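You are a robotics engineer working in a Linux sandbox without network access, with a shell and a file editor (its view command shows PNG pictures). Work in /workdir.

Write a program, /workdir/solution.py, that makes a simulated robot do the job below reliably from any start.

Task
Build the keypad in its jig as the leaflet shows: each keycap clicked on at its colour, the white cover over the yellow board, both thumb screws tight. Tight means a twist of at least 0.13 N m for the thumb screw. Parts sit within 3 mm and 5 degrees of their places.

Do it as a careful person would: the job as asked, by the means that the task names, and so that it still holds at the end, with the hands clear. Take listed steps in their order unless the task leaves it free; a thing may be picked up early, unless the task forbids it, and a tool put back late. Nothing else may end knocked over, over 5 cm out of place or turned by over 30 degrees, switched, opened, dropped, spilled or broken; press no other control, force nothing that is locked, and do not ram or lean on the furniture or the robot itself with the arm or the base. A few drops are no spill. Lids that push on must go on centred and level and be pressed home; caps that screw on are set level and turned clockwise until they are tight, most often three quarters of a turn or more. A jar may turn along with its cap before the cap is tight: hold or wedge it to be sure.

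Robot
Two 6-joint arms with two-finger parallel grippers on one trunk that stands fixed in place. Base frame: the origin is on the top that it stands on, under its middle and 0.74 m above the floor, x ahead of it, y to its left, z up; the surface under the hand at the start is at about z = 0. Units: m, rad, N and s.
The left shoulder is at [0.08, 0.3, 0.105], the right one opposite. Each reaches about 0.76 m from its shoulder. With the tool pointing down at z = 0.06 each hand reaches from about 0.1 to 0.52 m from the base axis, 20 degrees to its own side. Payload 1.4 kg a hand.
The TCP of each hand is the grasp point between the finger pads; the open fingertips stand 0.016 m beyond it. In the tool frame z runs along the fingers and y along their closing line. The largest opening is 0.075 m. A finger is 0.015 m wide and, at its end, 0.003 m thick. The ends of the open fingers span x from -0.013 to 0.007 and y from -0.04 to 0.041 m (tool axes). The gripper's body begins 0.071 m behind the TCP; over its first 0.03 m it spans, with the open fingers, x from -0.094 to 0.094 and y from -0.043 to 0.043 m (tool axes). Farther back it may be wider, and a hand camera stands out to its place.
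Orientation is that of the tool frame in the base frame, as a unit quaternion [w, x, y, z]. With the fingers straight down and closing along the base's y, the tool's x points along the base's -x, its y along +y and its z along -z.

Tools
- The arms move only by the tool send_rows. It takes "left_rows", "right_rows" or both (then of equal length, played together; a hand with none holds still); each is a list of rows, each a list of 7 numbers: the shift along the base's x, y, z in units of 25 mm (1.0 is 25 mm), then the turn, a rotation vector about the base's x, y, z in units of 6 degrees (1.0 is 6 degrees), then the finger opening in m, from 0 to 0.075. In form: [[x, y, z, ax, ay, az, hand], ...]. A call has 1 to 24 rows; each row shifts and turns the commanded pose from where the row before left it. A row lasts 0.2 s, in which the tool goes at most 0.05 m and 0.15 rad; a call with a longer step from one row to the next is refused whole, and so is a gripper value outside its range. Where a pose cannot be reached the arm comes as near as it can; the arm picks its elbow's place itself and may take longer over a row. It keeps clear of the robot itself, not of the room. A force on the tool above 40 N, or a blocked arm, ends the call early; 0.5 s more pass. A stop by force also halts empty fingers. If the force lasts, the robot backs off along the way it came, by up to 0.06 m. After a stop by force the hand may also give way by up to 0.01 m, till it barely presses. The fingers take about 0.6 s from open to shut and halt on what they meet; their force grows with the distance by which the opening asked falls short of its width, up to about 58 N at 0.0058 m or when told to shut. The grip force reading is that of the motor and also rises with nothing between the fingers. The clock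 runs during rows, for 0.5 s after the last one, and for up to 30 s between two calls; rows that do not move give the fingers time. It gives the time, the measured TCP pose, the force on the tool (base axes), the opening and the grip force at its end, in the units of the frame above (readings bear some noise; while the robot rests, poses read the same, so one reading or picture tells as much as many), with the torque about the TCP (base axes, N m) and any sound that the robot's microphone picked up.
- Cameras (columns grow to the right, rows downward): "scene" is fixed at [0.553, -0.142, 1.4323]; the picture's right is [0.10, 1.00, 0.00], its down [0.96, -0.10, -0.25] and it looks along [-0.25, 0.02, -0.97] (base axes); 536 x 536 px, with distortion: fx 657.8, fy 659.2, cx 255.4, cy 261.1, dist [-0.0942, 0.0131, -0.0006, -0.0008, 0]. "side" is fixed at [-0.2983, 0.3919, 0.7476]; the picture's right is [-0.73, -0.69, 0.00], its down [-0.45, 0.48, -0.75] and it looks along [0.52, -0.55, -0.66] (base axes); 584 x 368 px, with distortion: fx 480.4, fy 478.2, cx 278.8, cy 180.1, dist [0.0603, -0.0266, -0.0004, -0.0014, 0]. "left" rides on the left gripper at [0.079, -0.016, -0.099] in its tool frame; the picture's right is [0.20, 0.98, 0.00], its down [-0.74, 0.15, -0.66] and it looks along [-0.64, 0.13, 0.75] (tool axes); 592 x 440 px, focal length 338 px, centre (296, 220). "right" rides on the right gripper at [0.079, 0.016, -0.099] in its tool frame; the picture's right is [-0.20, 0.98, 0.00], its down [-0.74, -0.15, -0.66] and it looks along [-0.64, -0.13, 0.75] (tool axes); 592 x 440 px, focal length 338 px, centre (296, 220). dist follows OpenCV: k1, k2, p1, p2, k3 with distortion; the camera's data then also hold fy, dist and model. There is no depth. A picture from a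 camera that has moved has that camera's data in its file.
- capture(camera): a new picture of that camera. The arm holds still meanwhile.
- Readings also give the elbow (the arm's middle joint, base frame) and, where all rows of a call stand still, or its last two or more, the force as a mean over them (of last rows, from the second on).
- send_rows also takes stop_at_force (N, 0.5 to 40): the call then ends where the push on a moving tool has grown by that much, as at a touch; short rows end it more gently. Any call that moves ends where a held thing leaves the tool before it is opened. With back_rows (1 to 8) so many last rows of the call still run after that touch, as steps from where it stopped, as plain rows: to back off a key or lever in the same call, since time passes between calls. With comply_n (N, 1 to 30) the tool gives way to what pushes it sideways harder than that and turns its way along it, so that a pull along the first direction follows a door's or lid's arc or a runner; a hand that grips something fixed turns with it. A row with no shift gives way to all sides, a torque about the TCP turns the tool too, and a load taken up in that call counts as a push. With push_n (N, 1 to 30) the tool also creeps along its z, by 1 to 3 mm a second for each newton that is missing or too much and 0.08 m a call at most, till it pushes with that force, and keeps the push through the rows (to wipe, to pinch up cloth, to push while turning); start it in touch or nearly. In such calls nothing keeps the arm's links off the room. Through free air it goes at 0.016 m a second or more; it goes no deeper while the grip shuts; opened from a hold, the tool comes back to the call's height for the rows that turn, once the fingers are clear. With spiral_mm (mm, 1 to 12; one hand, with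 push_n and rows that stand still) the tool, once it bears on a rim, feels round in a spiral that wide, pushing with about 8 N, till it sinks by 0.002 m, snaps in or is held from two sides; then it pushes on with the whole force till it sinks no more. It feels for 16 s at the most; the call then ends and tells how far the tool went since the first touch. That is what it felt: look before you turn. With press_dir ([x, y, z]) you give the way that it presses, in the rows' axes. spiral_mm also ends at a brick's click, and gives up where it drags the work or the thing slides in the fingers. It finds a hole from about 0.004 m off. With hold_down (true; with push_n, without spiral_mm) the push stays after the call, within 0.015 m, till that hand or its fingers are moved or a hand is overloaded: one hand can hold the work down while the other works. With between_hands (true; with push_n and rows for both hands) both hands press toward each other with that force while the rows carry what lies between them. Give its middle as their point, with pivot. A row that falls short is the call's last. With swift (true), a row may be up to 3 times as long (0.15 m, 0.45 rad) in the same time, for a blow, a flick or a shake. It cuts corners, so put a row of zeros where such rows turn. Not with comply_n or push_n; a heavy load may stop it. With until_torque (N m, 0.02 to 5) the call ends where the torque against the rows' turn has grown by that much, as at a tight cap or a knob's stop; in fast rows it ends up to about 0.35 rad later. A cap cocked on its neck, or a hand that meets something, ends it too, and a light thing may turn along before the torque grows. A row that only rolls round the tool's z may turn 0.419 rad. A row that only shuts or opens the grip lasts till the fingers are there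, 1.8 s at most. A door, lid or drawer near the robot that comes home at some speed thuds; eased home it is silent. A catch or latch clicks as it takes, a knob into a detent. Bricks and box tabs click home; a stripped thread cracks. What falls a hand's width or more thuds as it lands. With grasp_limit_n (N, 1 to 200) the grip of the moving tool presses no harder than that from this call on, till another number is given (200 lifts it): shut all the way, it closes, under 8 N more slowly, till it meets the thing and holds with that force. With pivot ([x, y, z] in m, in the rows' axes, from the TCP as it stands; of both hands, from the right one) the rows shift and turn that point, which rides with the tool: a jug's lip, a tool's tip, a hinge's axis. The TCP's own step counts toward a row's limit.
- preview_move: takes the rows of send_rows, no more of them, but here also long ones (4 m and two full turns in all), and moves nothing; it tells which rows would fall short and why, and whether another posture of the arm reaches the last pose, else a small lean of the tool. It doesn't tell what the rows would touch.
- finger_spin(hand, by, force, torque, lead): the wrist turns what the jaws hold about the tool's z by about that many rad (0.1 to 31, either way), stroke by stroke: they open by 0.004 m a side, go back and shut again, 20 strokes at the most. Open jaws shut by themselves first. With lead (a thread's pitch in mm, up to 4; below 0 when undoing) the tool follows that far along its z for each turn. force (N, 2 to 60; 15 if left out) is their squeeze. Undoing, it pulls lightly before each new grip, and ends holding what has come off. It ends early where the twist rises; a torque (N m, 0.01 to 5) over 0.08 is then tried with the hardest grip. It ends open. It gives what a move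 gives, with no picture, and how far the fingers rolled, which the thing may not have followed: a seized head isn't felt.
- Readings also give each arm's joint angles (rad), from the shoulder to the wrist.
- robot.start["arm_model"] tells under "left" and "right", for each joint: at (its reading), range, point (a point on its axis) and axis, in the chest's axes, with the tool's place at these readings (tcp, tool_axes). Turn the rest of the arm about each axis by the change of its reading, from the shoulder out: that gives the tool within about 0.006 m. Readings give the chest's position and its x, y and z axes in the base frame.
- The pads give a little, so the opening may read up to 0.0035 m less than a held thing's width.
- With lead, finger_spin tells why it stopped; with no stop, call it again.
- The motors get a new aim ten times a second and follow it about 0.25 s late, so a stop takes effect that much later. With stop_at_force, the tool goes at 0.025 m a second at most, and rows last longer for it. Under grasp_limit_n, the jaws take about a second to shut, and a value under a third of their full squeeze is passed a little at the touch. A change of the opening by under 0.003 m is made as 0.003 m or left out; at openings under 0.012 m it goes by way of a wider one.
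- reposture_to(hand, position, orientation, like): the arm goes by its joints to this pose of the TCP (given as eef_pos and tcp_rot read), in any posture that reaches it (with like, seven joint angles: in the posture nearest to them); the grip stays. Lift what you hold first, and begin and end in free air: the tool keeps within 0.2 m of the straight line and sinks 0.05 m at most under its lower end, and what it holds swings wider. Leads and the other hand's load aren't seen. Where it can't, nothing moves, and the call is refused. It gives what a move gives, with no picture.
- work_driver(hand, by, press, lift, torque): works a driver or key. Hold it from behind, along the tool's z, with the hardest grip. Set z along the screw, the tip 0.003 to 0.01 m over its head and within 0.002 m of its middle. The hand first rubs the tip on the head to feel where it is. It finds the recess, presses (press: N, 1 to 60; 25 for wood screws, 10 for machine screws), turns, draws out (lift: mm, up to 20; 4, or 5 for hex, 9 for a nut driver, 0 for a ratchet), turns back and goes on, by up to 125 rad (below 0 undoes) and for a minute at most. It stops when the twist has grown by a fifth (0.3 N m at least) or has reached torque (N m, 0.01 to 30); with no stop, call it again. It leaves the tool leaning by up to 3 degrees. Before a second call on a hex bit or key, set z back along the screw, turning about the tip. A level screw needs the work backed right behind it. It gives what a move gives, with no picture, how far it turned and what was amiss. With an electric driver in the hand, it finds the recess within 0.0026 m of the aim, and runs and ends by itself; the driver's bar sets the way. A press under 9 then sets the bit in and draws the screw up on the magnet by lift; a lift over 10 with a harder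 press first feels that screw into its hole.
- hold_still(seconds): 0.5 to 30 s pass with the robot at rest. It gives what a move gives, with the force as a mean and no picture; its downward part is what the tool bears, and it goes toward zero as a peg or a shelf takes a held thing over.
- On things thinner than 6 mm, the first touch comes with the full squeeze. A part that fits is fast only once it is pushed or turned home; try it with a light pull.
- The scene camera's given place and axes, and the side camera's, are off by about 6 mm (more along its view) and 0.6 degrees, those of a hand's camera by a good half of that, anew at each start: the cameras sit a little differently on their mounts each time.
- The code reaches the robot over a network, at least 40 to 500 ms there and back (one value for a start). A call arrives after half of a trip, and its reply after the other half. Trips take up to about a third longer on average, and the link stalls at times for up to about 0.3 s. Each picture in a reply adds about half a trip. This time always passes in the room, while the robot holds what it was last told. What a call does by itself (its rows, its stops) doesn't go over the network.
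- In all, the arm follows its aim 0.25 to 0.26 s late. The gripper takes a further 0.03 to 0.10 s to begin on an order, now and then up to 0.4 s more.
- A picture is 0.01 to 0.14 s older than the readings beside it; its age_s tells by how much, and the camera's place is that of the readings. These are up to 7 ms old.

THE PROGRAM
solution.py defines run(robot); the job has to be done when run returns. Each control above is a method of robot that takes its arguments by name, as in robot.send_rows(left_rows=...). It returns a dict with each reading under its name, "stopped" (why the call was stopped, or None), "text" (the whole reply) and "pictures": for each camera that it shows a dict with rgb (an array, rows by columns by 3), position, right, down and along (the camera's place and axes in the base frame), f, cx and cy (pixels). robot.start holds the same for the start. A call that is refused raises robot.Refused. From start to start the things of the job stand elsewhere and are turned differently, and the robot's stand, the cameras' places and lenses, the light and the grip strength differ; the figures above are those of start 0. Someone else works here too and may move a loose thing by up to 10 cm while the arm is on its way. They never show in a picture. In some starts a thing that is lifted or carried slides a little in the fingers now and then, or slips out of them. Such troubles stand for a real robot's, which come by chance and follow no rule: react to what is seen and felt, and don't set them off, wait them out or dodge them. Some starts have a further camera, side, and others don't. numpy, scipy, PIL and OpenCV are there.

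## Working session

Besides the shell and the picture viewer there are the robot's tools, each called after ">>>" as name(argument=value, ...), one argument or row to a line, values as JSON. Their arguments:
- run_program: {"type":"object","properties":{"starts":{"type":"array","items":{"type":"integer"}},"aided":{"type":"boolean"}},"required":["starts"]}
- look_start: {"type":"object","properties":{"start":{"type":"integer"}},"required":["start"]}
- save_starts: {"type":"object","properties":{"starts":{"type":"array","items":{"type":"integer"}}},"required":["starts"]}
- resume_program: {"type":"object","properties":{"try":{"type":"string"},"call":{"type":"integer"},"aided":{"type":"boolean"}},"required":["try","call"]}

Start 0 reads:
clock: 0.0
left_eef_pos: [0.3993, 0.297, 0.1307]
left_tcp_rot: [0.003, -0.003, 1.0, -0.003]
left_ft_force: [0.9, 0.0, -0.6]
left_wrist_torque: [-0.01, 0.01, 0.02]
left_width: 0.075
left_gripper_force: 0.1
left_joint angles: [0.003, 0.435, 0.0, 1.272, 1.429, 1.564, 0.01]
left_elbow: [0.191, 0.2988, 0.345]
right_eef_pos: [0.1573, -0.5372, 0.1315]
right_tcp_rot: [-0.005, 0.004, 1.0, 0.002]
right_ft_force: [-0.3, -0.9, 0.2]
right_wrist_torque: [-0.01, -0.01, 0.01]
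right_width: 0.075
right_gripper_force: 0.0
right_joint angles: [-1.03, 0.023, 0.0, 1.78, 1.347, 1.578, -1.021]
right_elbow: [0.0731, -0.322, 0.3691]
chest position: [-0.0, -0.0, 0.1051]
chest axes: [[1.0, 0.0, 0.0], [0.0, 1.0, 0.0], [0.0, 0.0, 1.0]]
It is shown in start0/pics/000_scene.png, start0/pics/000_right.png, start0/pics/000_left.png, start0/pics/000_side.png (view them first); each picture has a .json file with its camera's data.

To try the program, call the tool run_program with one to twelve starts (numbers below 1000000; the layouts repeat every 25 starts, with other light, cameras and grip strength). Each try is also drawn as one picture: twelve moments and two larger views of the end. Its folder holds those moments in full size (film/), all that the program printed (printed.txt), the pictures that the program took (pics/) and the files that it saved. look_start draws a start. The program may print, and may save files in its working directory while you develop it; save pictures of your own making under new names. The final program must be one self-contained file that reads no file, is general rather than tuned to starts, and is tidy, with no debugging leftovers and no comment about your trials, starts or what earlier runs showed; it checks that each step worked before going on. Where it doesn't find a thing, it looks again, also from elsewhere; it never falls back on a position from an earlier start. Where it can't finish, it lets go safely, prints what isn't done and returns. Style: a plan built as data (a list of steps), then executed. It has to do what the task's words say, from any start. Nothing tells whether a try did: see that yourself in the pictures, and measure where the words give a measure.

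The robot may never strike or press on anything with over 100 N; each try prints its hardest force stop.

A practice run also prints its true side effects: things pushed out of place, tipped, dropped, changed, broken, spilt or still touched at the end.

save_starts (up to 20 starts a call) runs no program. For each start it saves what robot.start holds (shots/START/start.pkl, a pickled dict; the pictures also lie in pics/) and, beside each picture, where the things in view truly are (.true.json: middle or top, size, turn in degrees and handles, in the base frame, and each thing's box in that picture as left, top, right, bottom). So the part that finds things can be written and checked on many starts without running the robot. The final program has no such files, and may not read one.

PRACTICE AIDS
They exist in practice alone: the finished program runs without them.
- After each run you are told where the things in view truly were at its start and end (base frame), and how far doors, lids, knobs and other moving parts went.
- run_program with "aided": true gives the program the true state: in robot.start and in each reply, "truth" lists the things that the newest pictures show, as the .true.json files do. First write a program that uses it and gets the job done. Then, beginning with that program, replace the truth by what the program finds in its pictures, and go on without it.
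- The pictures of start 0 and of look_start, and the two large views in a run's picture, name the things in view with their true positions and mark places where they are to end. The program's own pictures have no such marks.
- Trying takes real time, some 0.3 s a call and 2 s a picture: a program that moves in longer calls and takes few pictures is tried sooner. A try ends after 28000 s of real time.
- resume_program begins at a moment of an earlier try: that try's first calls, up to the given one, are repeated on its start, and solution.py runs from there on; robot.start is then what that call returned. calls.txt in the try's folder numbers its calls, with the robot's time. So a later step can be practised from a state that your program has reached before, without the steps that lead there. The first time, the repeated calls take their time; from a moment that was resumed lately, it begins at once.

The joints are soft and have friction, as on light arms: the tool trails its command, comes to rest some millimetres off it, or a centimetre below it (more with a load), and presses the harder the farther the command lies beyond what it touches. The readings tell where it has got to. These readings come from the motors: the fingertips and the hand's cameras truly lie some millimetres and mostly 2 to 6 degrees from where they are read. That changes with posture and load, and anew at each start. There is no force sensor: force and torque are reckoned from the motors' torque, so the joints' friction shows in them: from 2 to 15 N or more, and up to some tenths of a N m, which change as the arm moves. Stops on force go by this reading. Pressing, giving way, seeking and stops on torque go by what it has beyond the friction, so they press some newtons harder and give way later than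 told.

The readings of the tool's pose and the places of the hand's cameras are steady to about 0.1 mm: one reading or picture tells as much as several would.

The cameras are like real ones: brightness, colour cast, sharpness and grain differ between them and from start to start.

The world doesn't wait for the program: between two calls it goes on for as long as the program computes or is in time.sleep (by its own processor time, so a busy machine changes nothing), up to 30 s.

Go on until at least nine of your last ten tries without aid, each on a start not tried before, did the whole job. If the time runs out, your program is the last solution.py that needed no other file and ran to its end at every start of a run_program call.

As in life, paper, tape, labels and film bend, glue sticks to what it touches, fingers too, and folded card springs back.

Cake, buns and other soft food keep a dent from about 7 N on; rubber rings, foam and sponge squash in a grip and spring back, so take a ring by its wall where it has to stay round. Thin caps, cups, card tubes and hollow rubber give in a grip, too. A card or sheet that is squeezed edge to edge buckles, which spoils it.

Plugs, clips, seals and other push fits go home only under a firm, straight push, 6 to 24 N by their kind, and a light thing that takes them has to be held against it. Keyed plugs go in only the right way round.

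```bash
cd /workdir; ls -laR . | head -50; nproc; free -g; python3 -c "import numpy, scipy, cv2, PIL, sys; print(sys.version, numpy.__version__, scipy.__version__, cv2.__version__)"; for f in start0/pics/*.json; do echo $f; cat $f; echo; done
```

```text
.:
total 16
drwxr-xr-x  4 agent agent 4096 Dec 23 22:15 .
drwxr-xr-x 22 root  root  4096 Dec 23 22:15 ..
drwxr-xr-x  2 agent agent 4096 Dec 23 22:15 pics
drwxr-xr-x  3 agent agent 4096 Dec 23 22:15 start0

./pics:
total 8
drwxr-xr-x 2 agent agent 4096 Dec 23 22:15 .
drwxr-xr-x 4 agent agent 4096 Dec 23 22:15 ..

./start0:
total 12
drwxr-xr-x 3 agent agent 4096 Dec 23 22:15 .
drwxr-xr-x 4 agent agent 4096 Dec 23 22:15 ..
drwxr-xr-x 2 agent agent 4096 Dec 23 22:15 pics

./start0/pics:
total 1364
drwxr-xr-x 2 agent agent   4096 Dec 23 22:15 .
drwxr-xr-x 3 agent agent   4096 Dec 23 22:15 ..
-rw-r--r-- 1 agent agent    197 Jan  1  1970 000_left.json
-rw-r--r-- 1 agent agent 290089 Jan  1  1970 000_left.png
-rw-r--r-- 1 agent agent    199 Jan  1  1970 000_right.json
-rw-r--r-- 1 agent agent 337823 Jan  1  1970 000_right.png
-rw-r--r-- 1 agent agent    275 Jan  1  1970 000_scene.json
-rw-r--r-- 1 agent agent 424956 Jan  1  1970 000_scene.png
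-rw-r--r-- 1 agent agent    279 Jan  1  1970 000_side.json
-rw-r--r-- 1 agent agent 314026 Jan  1  1970 000_side.png
2
               total        used        free      shared  buff/cache   available
Mem:               3           0           3           0           0           3
Swap:              0           0           0
3.13.15 (main, Aug  5 2026, 12:25:43) [GCC 15.3.0] 2.3.5 1.16.1 4.12.0
start0/pics/000_left.json
{"position": [0.3195, 0.281, 0.2301], "right": [-0.2088, 0.978, -0.0053], "down": [0.7343, 0.1603, 0.6597], "along": [0.6459, 0.1339, -0.7516], "f": 337.7, "cx": 296.0, "cy": 220.0, "age_s": 0.097}
start0/pics/000_right.json
{"position": [0.0788, -0.5206, 0.2312], "right": [0.2115, 0.9773, 0.0029], "down": [0.7445, -0.163, 0.6474], "along": [0.6332, -0.1347, -0.7621], "f": 337.7, "cx": 296.0, "cy": 220.0, "age_s": 0.079}
start0/pics/000_scene.json
{"position": [0.553, -0.142, 1.4323], "right": [0.0983, 0.9952, 0.0], "down": [0.963, -0.0951, -0.2522], "along": [-0.2509, 0.0248, -0.9677], "f": 657.8, "cx": 255.4, "cy": 261.1, "fy": 659.2, "dist": [-0.0942, 0.0131, -0.0006, -0.0008, 0], "model": "radial", "age_s": 0.075}
start0/pics/000_side.json
{"position": [-0.2983, 0.3919, 0.7476], "right": [-0.7282, -0.6854, 0.0], "down": [-0.4508, 0.479, -0.7532], "along": [0.5162, -0.5485, -0.6578], "f": 480.4, "cx": 278.8, "cy": 180.1, "fy": 478.2, "dist": [0.0603, -0.0266, -0.0004, -0.0014, 0], "model": "radial", "age_s": 0.091}
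```

View /workdir/start0/pics/000_scene.png

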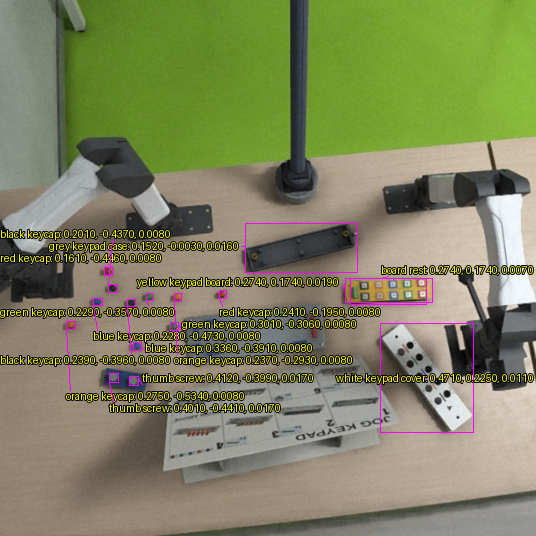

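View /workdir/start0/pics/000_right.png

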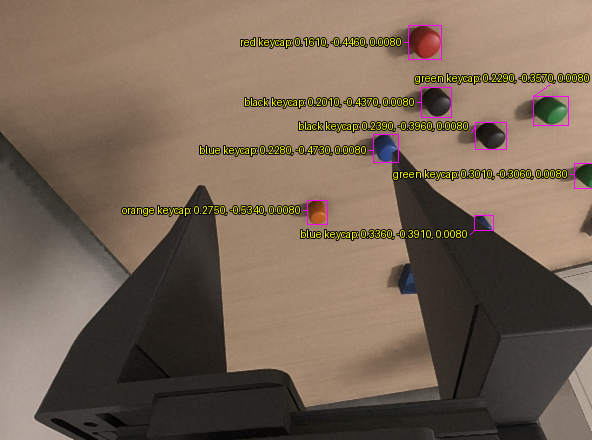

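View /workdir/start0/pics/000_left.png

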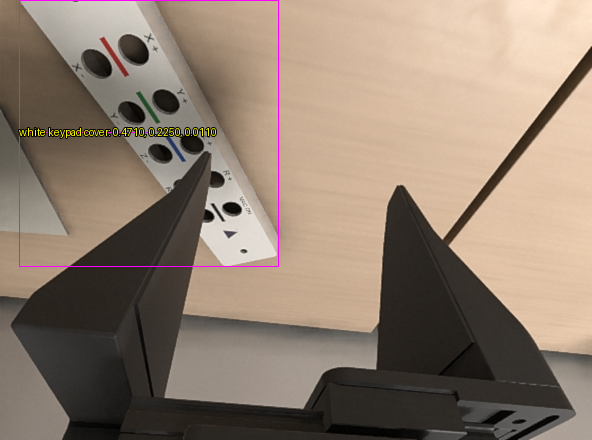

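View /workdir/start0/pics/000_side.png

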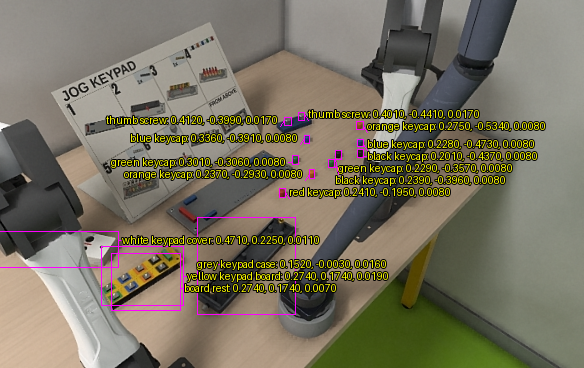

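>>> save_starts(
  starts=[0,1,2,3,4,5,6,7,8,9,10,11],
)

```text
shots/0: start.pkl, pics/000_scene.true.json, pics/000_right.true.json, pics/000_left.true.json, pics/000_side.true.json
shots/1: start.pkl, pics/000_scene.true.json, pics/000_right.true.json, pics/000_left.true.json, pics/000_side.true.json
shots/2: start.pkl, pics/000_scene.true.json, pics/000_right.true.json, pics/000_left.true.json, pics/000_side.true.json
shots/3: start.pkl, pics/000_scene.true.json, pics/000_right.true.json, pics/000_left.true.json, pics/000_side.true.json
shots/4: start.pkl, pics/000_scene.true.json, pics/000_right.true.json, pics/000_left.true.json, pics/000_side.true.json
shots/5: start.pkl, pics/000_scene.true.json, pics/000_right.true.json, pics/000_left.true.json, pics/000_side.true.json
shots/6: start.pkl, pics/000_scene.true.json, pics/000_right.true.json, pics/000_left.true.json, pics/000_side.true.json
shots/7: start.pkl, pics/000_scene.true.json, pics/000_right.true.json, pics/000_left.true.json, pics/000_side.true.json
shots/8: start.pkl, pics/000_scene.true.json, pics/000_right.true.json, pics/000_left.true.json, pics/000_side.true.json
shots/9: start.pkl, pics/000_scene.true.json, pics/000_right.true.json, pics/000_left.true.json, pics/000_side.true.json
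shots/10: start.pkl, pics/000_scene.true.json, pics/000_right.true.json, pics/000_left.true.json, pics/000_side.true.json
shots/11: start.pkl, pics/000_scene.true.json, pics/000_right.true.json, pics/000_left.true.json, pics/000_side.true.json
```

```bash
cd /workdir; ls -R shots | head -60
```

```text
shots:
0
1
10
11
2
3
4
5
6
7
8
9

shots/0:
pics
start.pkl

shots/0/pics:
000_left.json
000_left.png
000_left.true.json
000_right.json
000_right.png
000_right.true.json
000_scene.json
000_scene.png
000_scene.true.json
000_side.json
000_side.png
000_side.true.json

shots/1:
pics
start.pkl

shots/1/pics:
000_left.json
000_left.png
000_left.true.json
000_right.json
000_right.png
000_right.true.json
000_scene.json
000_scene.png
000_scene.true.json
000_side.json
000_side.png
000_side.true.json

shots/10:
pics
start.pkl

shots/10/pics:
000_left.json
000_left.png
000_left.true.json
000_right.json
000_right.png
```

```bash
cd /workdir; cat shots/0/pics/000_scene.true.json; echo; python3 -c "
import pickle
d=pickle.load(open('shots/0/start.pkl','rb'))
for k,v in d.items():
    if k=='pictures':
        for c,p in v.items(): print(c,{a:(b if a!='rgb' else b.shape) for a,b in p.items()})
    else: print(k,repr(v)[:3000])
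"
python3 -c "
import cv2
for c in ['scene','side']:
    im=cv2.imread(f'shots/0/pics/000_{c}.png'); cv2.imwrite(f'/tmp/{c}.png',cv2.resize(im,None,fx=2.5,fy=2.5,interpolation=cv2.INTER_CUBIC))
"
```

```text
{"time_s": 0.0, "things": [{"name": "grey keypad case", "centre": [0.152, -0.003, 0.016], "size": [0.257, 0.056, 0.031], "yaw": 98.0, "tilt": 0, "foot_top_z": [0.0, 0.031], "box": [245, 223, 357, 272]}, {"name": "yellow keypad board", "centre": [0.274, 0.174, 0.019], "size": [0.19, 0.046, 0.012], "yaw": -94.0, "tilt": 0, "foot_top_z": [0.013, 0.025], "box": [345, 278, 432, 302]}, {"name": "white keypad cover", "centre": [0.471, 0.225, 0.011], "size": [0.244, 0.056, 0.023], "yaw": 29.0, "tilt": 0, "foot_top_z": [0.0, 0.023], "box": [380, 323, 473, 432]}, {"name": "red keycap", "centre": [0.161, -0.446, 0.008], "size": [0.015, 0.015, 0.016], "yaw": -144.0, "tilt": 0, "foot_top_z": [0.0, 0.016], "box": [104, 267, 112, 275]}, {"name": "red keycap", "centre": [0.241, -0.195, 0.008], "size": [0.015, 0.015, 0.016], "yaw": -109.0, "tilt": 0, "foot_top_z": [0.0, 0.016], "box": [219, 290, 226, 298]}, {"name": "green keycap", "centre": [0.301, -0.306, 0.008], "size": [0.015, 0.015, 0.016], "yaw": -171.0, "tilt": 0, "foot_top_z": [0.0, 0.016], "box": [170, 322, 178, 330]}, {"name": "green keycap", "centre": [0.229, -0.357, 0.008], "size": [0.015, 0.015, 0.016], "yaw": -108.0, "tilt": 0, "foot_top_z": [0.0, 0.016], "box": [146, 293, 153, 300]}, {"name": "blue keycap", "centre": [0.228, -0.473, 0.008], "size": [0.015, 0.015, 0.016], "yaw": 93.0, "tilt": 0, "foot_top_z": [0.0, 0.016], "box": [93, 298, 102, 305]}, {"name": "blue keycap", "centre": [0.336, -0.391, 0.008], "size": [0.015, 0.015, 0.016], "yaw": -92.0, "tilt": 0, "foot_top_z": [0.0, 0.016], "box": [133, 342, 141, 350]},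 {"name": "orange keycap", "centre": [0.237, -0.293, 0.008], "size": [0.015, 0.015, 0.016], "yaw": 78.0, "tilt": 0, "foot_top_z": [0.0, 0.016], "box": [174, 293, 181, 301]}, {"name": "orange keycap", "centre": [0.275, -0.534, 0.008], "size": [0.015, 0.015, 0.016], "yaw": 47.0, "tilt": 0, "foot_top_z": [0.0, 0.016], "box": [66, 321, 75, 329]}, {"name": "black keycap", "centre": [0.239, -0.396, 0.008], "size": [0.015, 0.015, 0.016], "yaw": 169.0, "tilt": 0, "foot_top_z": [0.0, 0.016], "box": [127, 299, 135, 306]}, {"name": "black keycap", "centre": [0.201, -0.437, 0.008], "size": [0.015, 0.015, 0.016], "yaw": 121.0, "tilt": 0, "foot_top_z": [0.0, 0.016], "box": [108, 284, 117, 292]}, {"name": "thumb screw", "centre": [0.412, -0.399, 0.017], "size": [0.018, 0.018, 0.026], "yaw": -105.0, "tilt": 0, "foot_top_z": [0.004, 0.03], "box": [129, 376, 138, 385]}, {"name": "thumb screw", "centre": [0.401, -0.441, 0.017], "size": [0.018, 0.018, 0.026], "yaw": -105.0, "tilt": 0, "foot_top_z": [0.004, 0.03], "box": [109, 373, 118, 382]}, {"name": "board rest", "centre": [0.274, 0.174, 0.007], "size": [0.17, 0.05, 0.013], "yaw": -94.0, "tilt": 0, "foot_top_z": [0.0, 0.013], "box": [350, 278, 426, 304]}]}
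stopped None
text 'clock: 0.0\nleft_eef_pos: [0.3993, 0.297, 0.1307]\nleft_tcp_rot: [0.003, -0.003, 1.0, -0.003]\nleft_ft_force: [0.9, 0.0, -0.6]\nleft_wrist_torque: [-0.01, 0.01, 0.02]\nleft_width: 0.075\nleft_gripper_force: 0.1\nleft_joint angles: [0.003, 0.435, 0.0, 1.272, 1.429, 1.564, 0.01]\nleft_elbow: [0.191, 0.2988, 0.345]\nright_eef_pos: [0.1573, -0.5372, 0.1315]\nright_tcp_rot: [-0.005, 0.004, 1.0, 0.002]\nright_ft_force: [-0.3, -0.9, 0.2]\nright_wrist_torque: [-0.01, -0.01, 0.01]\nright_width: 0.075\nright_gripper_force: 0.0\nright_joint angles: [-1.03, 0.023, 0.0, 1.78, 1.347, 1.578, -1.021]\nright_elbow: [0.0731, -0.322, 0.3691]\nchest position: [-0.0, -0.0, 0.1051]\nchest axes: [[1.0, 0.0, 0.0], [0.0, 1.0, 0.0], [0.0, 0.0, 1.0]]'
clock 0.0
left_eef_pos [0.3993, 0.297, 0.1307]
left_tcp_rot [0.003, -0.003, 1.0, -0.003]
left_ft_force [0.9, 0.0, -0.6]
left_wrist_torque [-0.01, 0.01, 0.02]
left_width 0.075
left_gripper_force 0.1
left_joint angles [0.003, 0.435, 0.0, 1.272, 1.429, 1.564, 0.01]
left_elbow [0.191, 0.2988, 0.345]
right_eef_pos [0.1573, -0.5372, 0.1315]
right_tcp_rot [-0.005, 0.004, 1.0, 0.002]
right_ft_force [-0.3, -0.9, 0.2]
right_wrist_torque [-0.01, -0.01, 0.01]
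right_width 0.075
right_gripper_force 0.0
right_joint angles [-1.03, 0.023, 0.0, 1.78, 1.347, 1.578, -1.021]
right_elbow [0.0731, -0.322, 0.3691]
chest position [-0.0, -0.0, 0.1051]
chest axes [[1.0, 0.0, 0.0], [0.0, 1.0, 0.0], [0.0, 0.0, 1.0]]
scene {'position': array([ 0.553 , -0.142 ,  1.4323]), 'right': array([0.0983, 0.9952, 0.    ]), 'down': array([ 0.963 , -0.0951, -0.2522]), 'along': array([-0.2509,  0.0248, -0.9677]), 'f': 657.8, 'cx': 255.4, 'cy': 261.1, 'fy': 659.2, 'dist': array([-0.0942,  0.0131, -0.0006, -0.0008,  0.    ]), 'model': 'radial', 'age_s': 0.075, 'rgb': (536, 536, 3)}
right {'position': array([ 0.0788, -0.5206,  0.2312]), 'right': array([0.2115, 0.9773, 0.0029]), 'down': array([ 0.7445, -0.163 ,  0.6474]), 'along': array([ 0.6332, -0.1347, -0.7621]), 'f': 337.7, 'cx': 296.0, 'cy': 220.0, 'age_s': 0.079, 'rgb': (440, 592, 3)}
left {'position': array([0.3195, 0.281 , 0.2301]), 'right': array([-0.2088,  0.978 , -0.0053]), 'down': array([0.7343, 0.1603, 0.6597]), 'along': array([ 0.6459,  0.1339, -0.7516]), 'f': 337.7, 'cx': 296.0, 'cy': 220.0, 'age_s': 0.097, 'rgb': (440, 592, 3)}
side {'position': array([-0.2983,  0.3919,  0.7476]), 'right': array([-0.7282, -0.6854,  0.    ]), 'down': array([-0.4508,  0.479 , -0.7532]), 'along': array([ 0.5162, -0.5485, -0.6578]), 'f': 480.4, 'cx': 278.8, 'cy': 180.1, 'fy': 478.2, 'dist': array([ 0.0603, -0.0266, -0.0004, -0.0014,  0.    ]), 'model': 'radial', 'age_s': 0.091, 'rgb': (368, 584, 3)}
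arm_model {'left': {'at': [0.00419, 0.43371, 0.0, 1.27182, 1.43012, 1.56399, 0.01065], 'range': [[-2.58309, 3.01942], [-1.53589, 2.05949], [0.0, 0.0], [0.03491, 3.05433], [-1.53589, 1.53589], [0.03491, 3.10669], [-2.05949, 2.05949]], 'point': [[0.06, 0.3, -0.0409], [0.08, 0.2999, 0.0], [0.08, 0.2999, 0.0], [0.1909, 0.2994, 0.2396], [0.4418, 0.2984, 0.2661], [0.4817, 0.2982, 0.1924], [0.4424, 0.2982, 0.1568]], 'axis': [[0.0, 0.0, -1.0], [0.0042, 1.0, 0.0], [0.0, 0.0, 0.0], [0.0042, 1.0, 0.0], [0.0042, 1.0, 0.0], [1.0, -0.0042, 0.0059], [-0.0059, 0.0068, 1.0]], 'slides': [False, False, False, False, False, False, False], 'tcp': [0.3992, 0.297, 0.0256], 'tool_axes': [[-1.0, -0.0064, -0.0058], [-0.0064, 1.0, -0.0068], [0.0059, -0.0068, -1.0]]}, 'right': {'at': [-1.02992, 0.02251, 0.0, 1.77989, 1.34739, 1.5783, -1.02154], 'range': [[-2.58309, 3.01942], [-1.53589, 2.05949], [0.0, 0.0], [0.03491, 3.05433], [-1.53589, 1.53589], [0.03491, 3.10669], [-2.05949, 2.05949]], 'point': [[0.06, -0.3, -0.0409], [0.0703, -0.3171, 0.0], [0.0703, -0.3171, 0.0], [0.0734, -0.3222, 0.264], [0.2032, -0.5385, 0.2662], [0.2232, -0.5718, 0.1918], [0.2025, -0.5378, 0.1569]], 'axis': [[0.0, 0.0, 1.0], [0.8573, 0.5148, 0.0], [0.0, 0.0, 0.0], [0.8573, 0.5148, 0.0], [0.8573, 0.5148, 0.0], [-0.5148, 0.8573, 0.0081], [-0.0106, 0.0031, -0.9999]], 'slides': [False, False, False, False, False, False, False], 'tcp': [0.1571, -0.5371, 0.0263], 'tool_axes': [[-0.9999, 0.0084, 0.0106], [0.0085, 1.0, 0.003], [-0.0106, 0.0031, -0.9999]]}}
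```

View /tmp/scene.png

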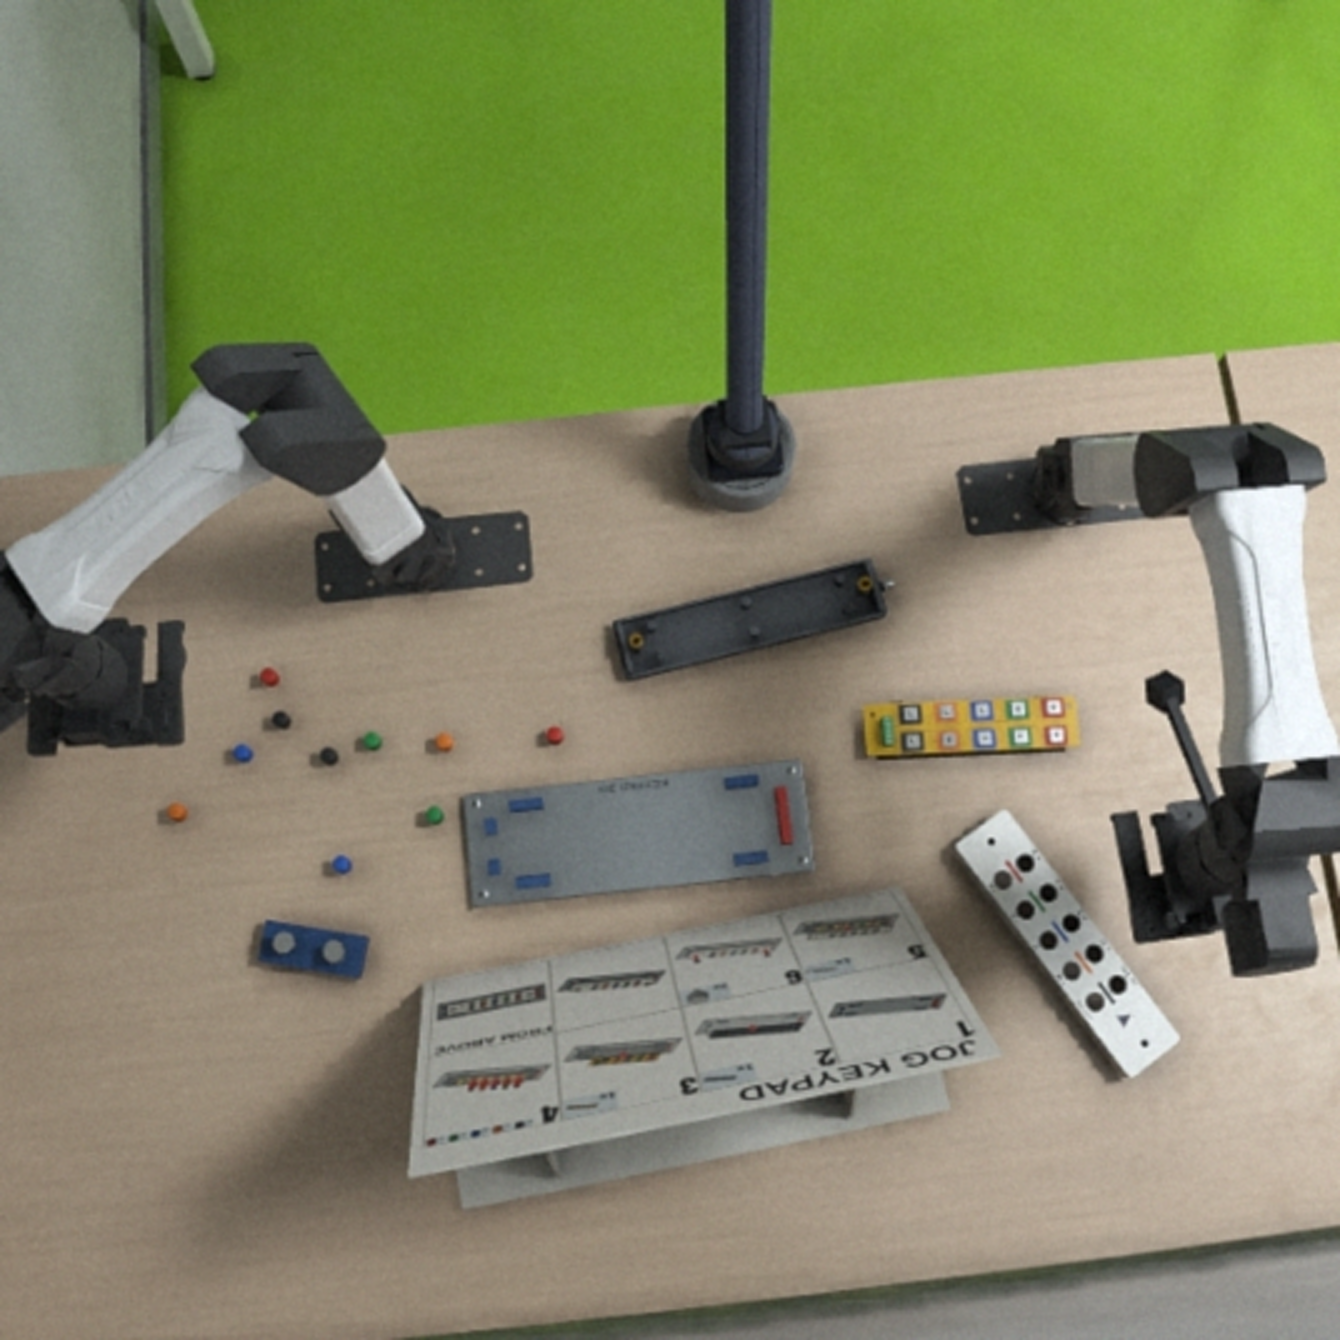

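View /tmp/side.png

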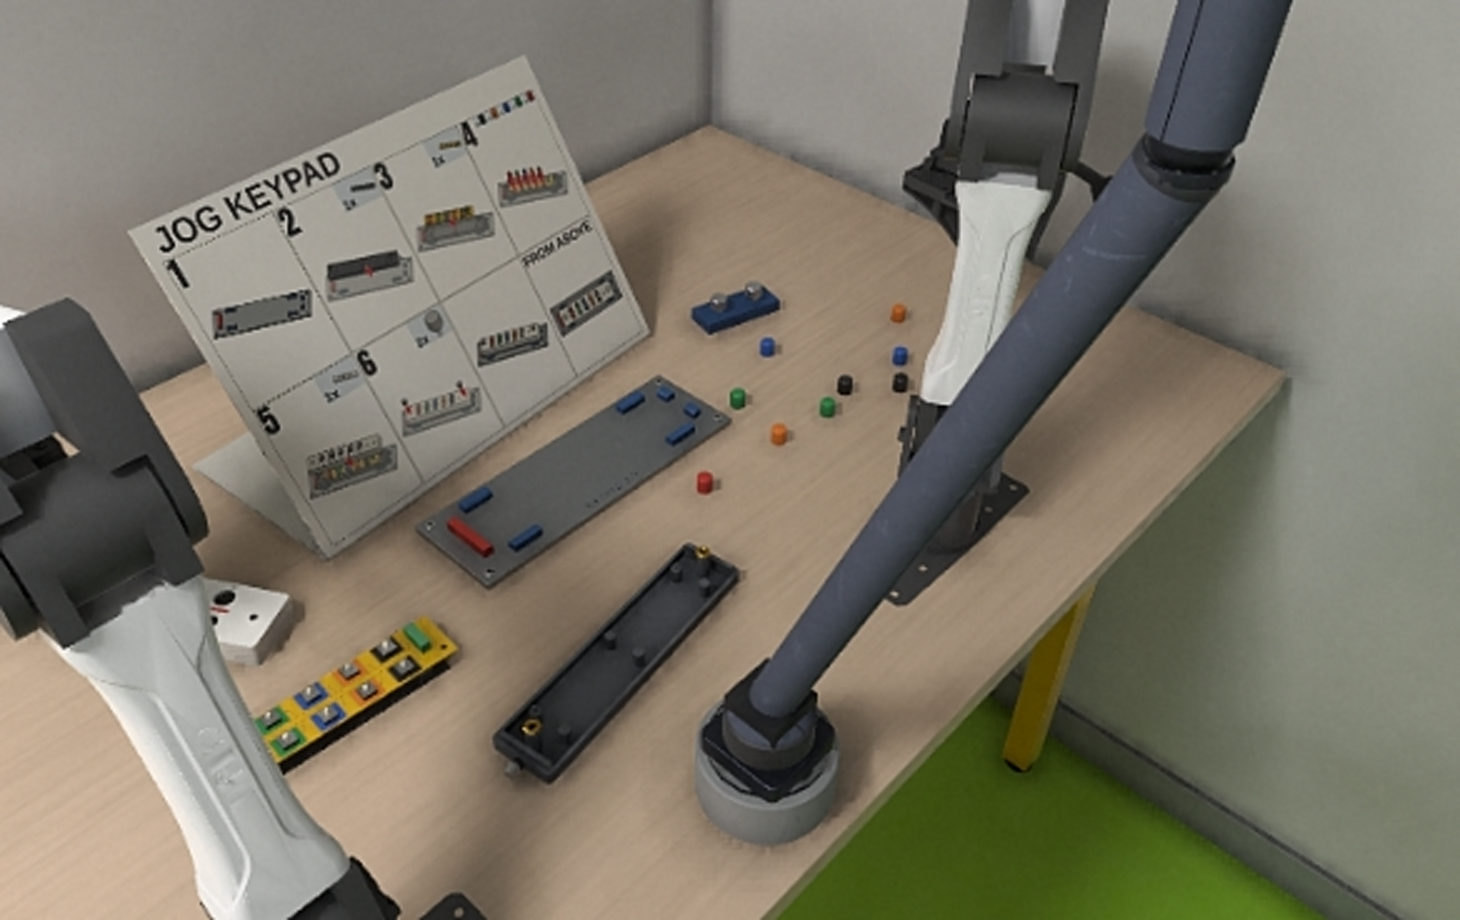

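```bash
cd /workdir; python3 -c "
import cv2,numpy as np,os
ims=[cv2.imread(f'shots/{i}/pics/000_scene.png') for i in range(12)]
print([i.shape for i in ims])
ims=[cv2.resize(i,(536,536)) for i in ims]
for k in range(2):
    cv2.imwrite(f'/tmp/m{k}.png',np.vstack([np.hstack(ims[k*6+r*3:k*6+r*3+3]) for r in range(2)]))
for i in range(12): print(i,sorted(os.listdir(f'shots/{i}/pics')))
" | cut -c1-260
```

```text
[(536, 536, 3), (536, 536, 3), (536, 536, 3), (536, 536, 3), (536, 536, 3), (536, 536, 3), (536, 536, 3), (536, 536, 3), (536, 536, 3), (536, 536, 3), (536, 536, 3), (536, 536, 3)]
0 ['000_left.json', '000_left.png', '000_left.true.json', '000_right.json', '000_right.png', '000_right.true.json', '000_scene.json', '000_scene.png', '000_scene.true.json', '000_side.json', '000_side.png', '000_side.true.json']
1 ['000_left.json', '000_left.png', '000_left.true.json', '000_right.json', '000_right.png', '000_right.true.json', '000_scene.json', '000_scene.png', '000_scene.true.json', '000_side.json', '000_side.png', '000_side.true.json']
2 ['000_left.json', '000_left.png', '000_left.true.json', '000_right.json', '000_right.png', '000_right.true.json', '000_scene.json', '000_scene.png', '000_scene.true.json', '000_side.json', '000_side.png', '000_side.true.json']
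3 ['000_left.json', '000_left.png', '000_left.true.json', '000_right.json', '000_right.png', '000_right.true.json', '000_scene.json', '000_scene.png', '000_scene.true.json', '000_side.json', '000_side.png', '000_side.true.json']
4 ['000_left.json', '000_left.png', '000_left.true.json', '000_right.json', '000_right.png', '000_right.true.json', '000_scene.json', '000_scene.png', '000_scene.true.json', '000_side.json', '000_side.png', '000_side.true.json']
5 ['000_left.json', '000_left.png', '000_left.true.json', '000_right.json', '000_right.png', '000_right.true.json', '000_scene.json', '000_scene.png', '000_scene.true.json', '000_side.json', '000_side.png', '000_side.true.json']
6 ['000_left.json', '000_left.png', '000_left.true.json', '000_right.json', '000_right.png', '000_right.true.json', '000_scene.json', '000_scene.png', '000_scene.true.json', '000_side.json', '000_side.png', '000_side.true.json']
7 ['000_left.json', '000_left.png', '000_left.true.json', '000_right.json', '000_right.png', '000_right.true.json', '000_scene.json', '000_scene.png', '000_scene.true.json', '000_side.json', '000_side.png', '000_side.true.json']
8 ['000_left.json', '000_left.png', '000_left.true.json', '000_right.json', '000_right.png', '000_right.true.json', '000_scene.json', '000_scene.png', '000_scene.true.json', '000_side.json', '000_side.png', '000_side.true.json']
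9 ['000_left.json', '000_left.png', '000_left.true.json', '000_right.json', '000_right.png', '000_right.true.json', '000_scene.json', '000_scene.png', '000_scene.true.json', '000_side.json', '000_side.png', '000_side.true.json']
10 ['000_left.json', '000_left.png', '000_left.true.json', '000_right.json', '000_right.png', '000_right.true.json', '000_scene.json', '000_scene.png', '000_scene.true.json', '000_side.json', '000_side.png', '000_side.true.json']
11 ['000_left.json', '000_left.png', '000_left.true.json', '000_right.json', '000_right.png', '000_right.true.json', '000_scene.json', '000_scene.png', '000_scene.true.json', '000_side.json', '000_side.png', '000_side.true.json']
```

View /tmp/m0.png

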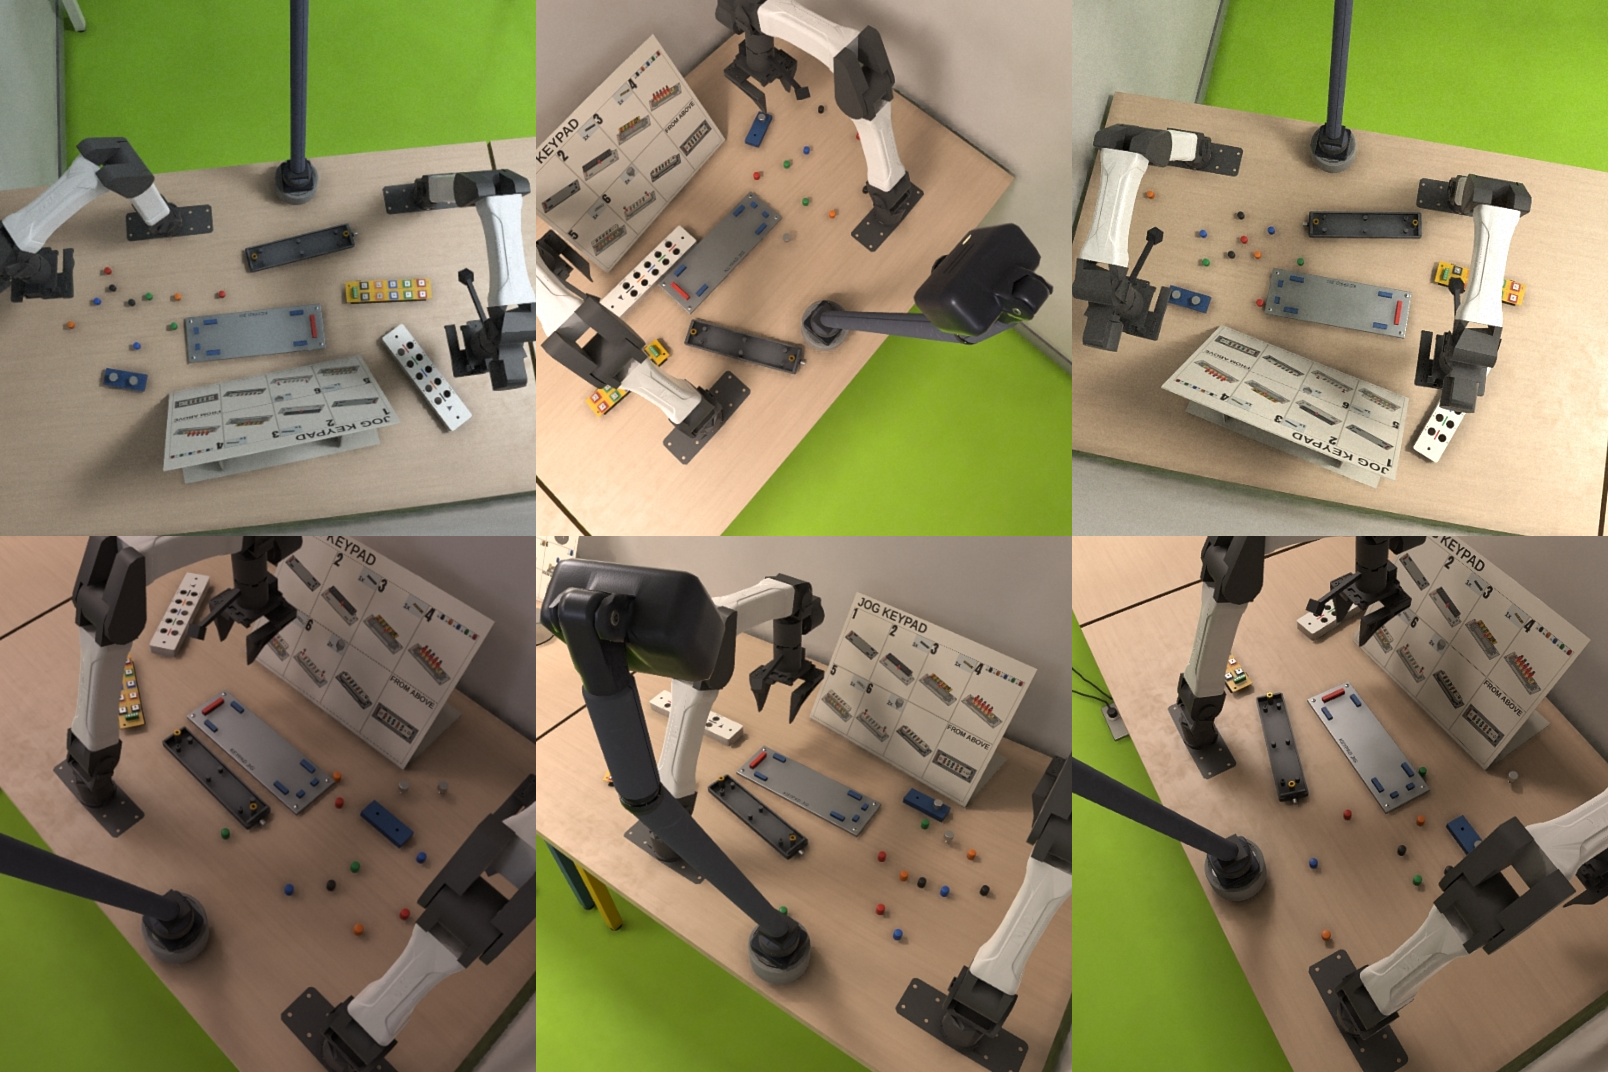

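View /tmp/m1.png

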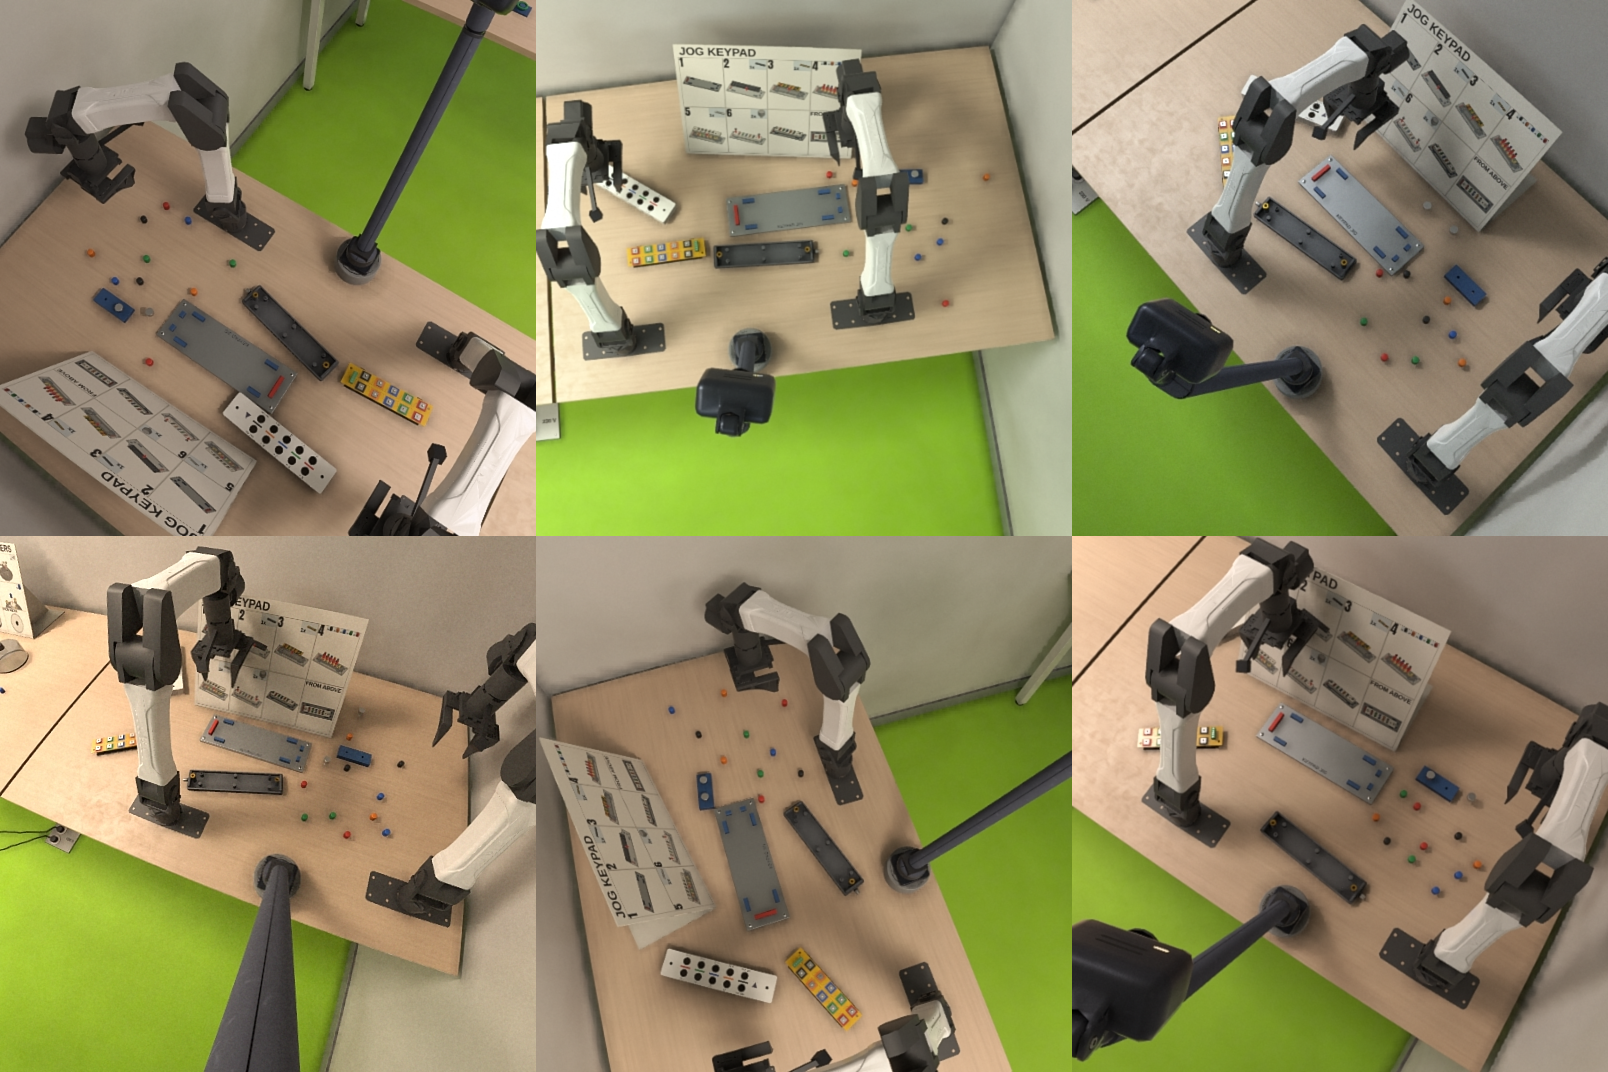

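>>> save_starts(
  starts=[12,13,14,15,16,17,18,19,20,21,22,23,24],
)

```text
shots/12: start.pkl, pics/000_scene.true.json, pics/000_right.true.json, pics/000_left.true.json, pics/000_side.true.json
shots/13: start.pkl, pics/000_scene.true.json, pics/000_right.true.json, pics/000_left.true.json, pics/000_side.true.json
shots/14: start.pkl, pics/000_scene.true.json, pics/000_right.true.json, pics/000_left.true.json, pics/000_side.true.json
shots/15: start.pkl, pics/000_scene.true.json, pics/000_right.true.json, pics/000_left.true.json, pics/000_side.true.json
shots/16: start.pkl, pics/000_scene.true.json, pics/000_right.true.json, pics/000_left.true.json, pics/000_side.true.json
shots/17: start.pkl, pics/000_scene.true.json, pics/000_right.true.json, pics/000_left.true.json, pics/000_side.true.json
shots/18: start.pkl, pics/000_scene.true.json, pics/000_right.true.json, pics/000_left.true.json, pics/000_side.true.json
shots/19: start.pkl, pics/000_scene.true.json, pics/000_right.true.json, pics/000_left.true.json, pics/000_side.true.json
shots/20: start.pkl, pics/000_scene.true.json, pics/000_right.true.json, pics/000_left.true.json, pics/000_side.true.json
shots/21: start.pkl, pics/000_scene.true.json, pics/000_right.true.json, pics/000_left.true.json, pics/000_side.true.json
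shots/22: start.pkl, pics/000_scene.true.json, pics/000_right.true.json, pics/000_left.true.json, pics/000_side.true.json
shots/23: start.pkl, pics/000_scene.true.json, pics/000_right.true.json, pics/000_left.true.json, pics/000_side.true.json
shots/24: start.pkl, pics/000_scene.true.json, pics/000_right.true.json, pics/000_left.true.json, pics/000_side.true.json
```

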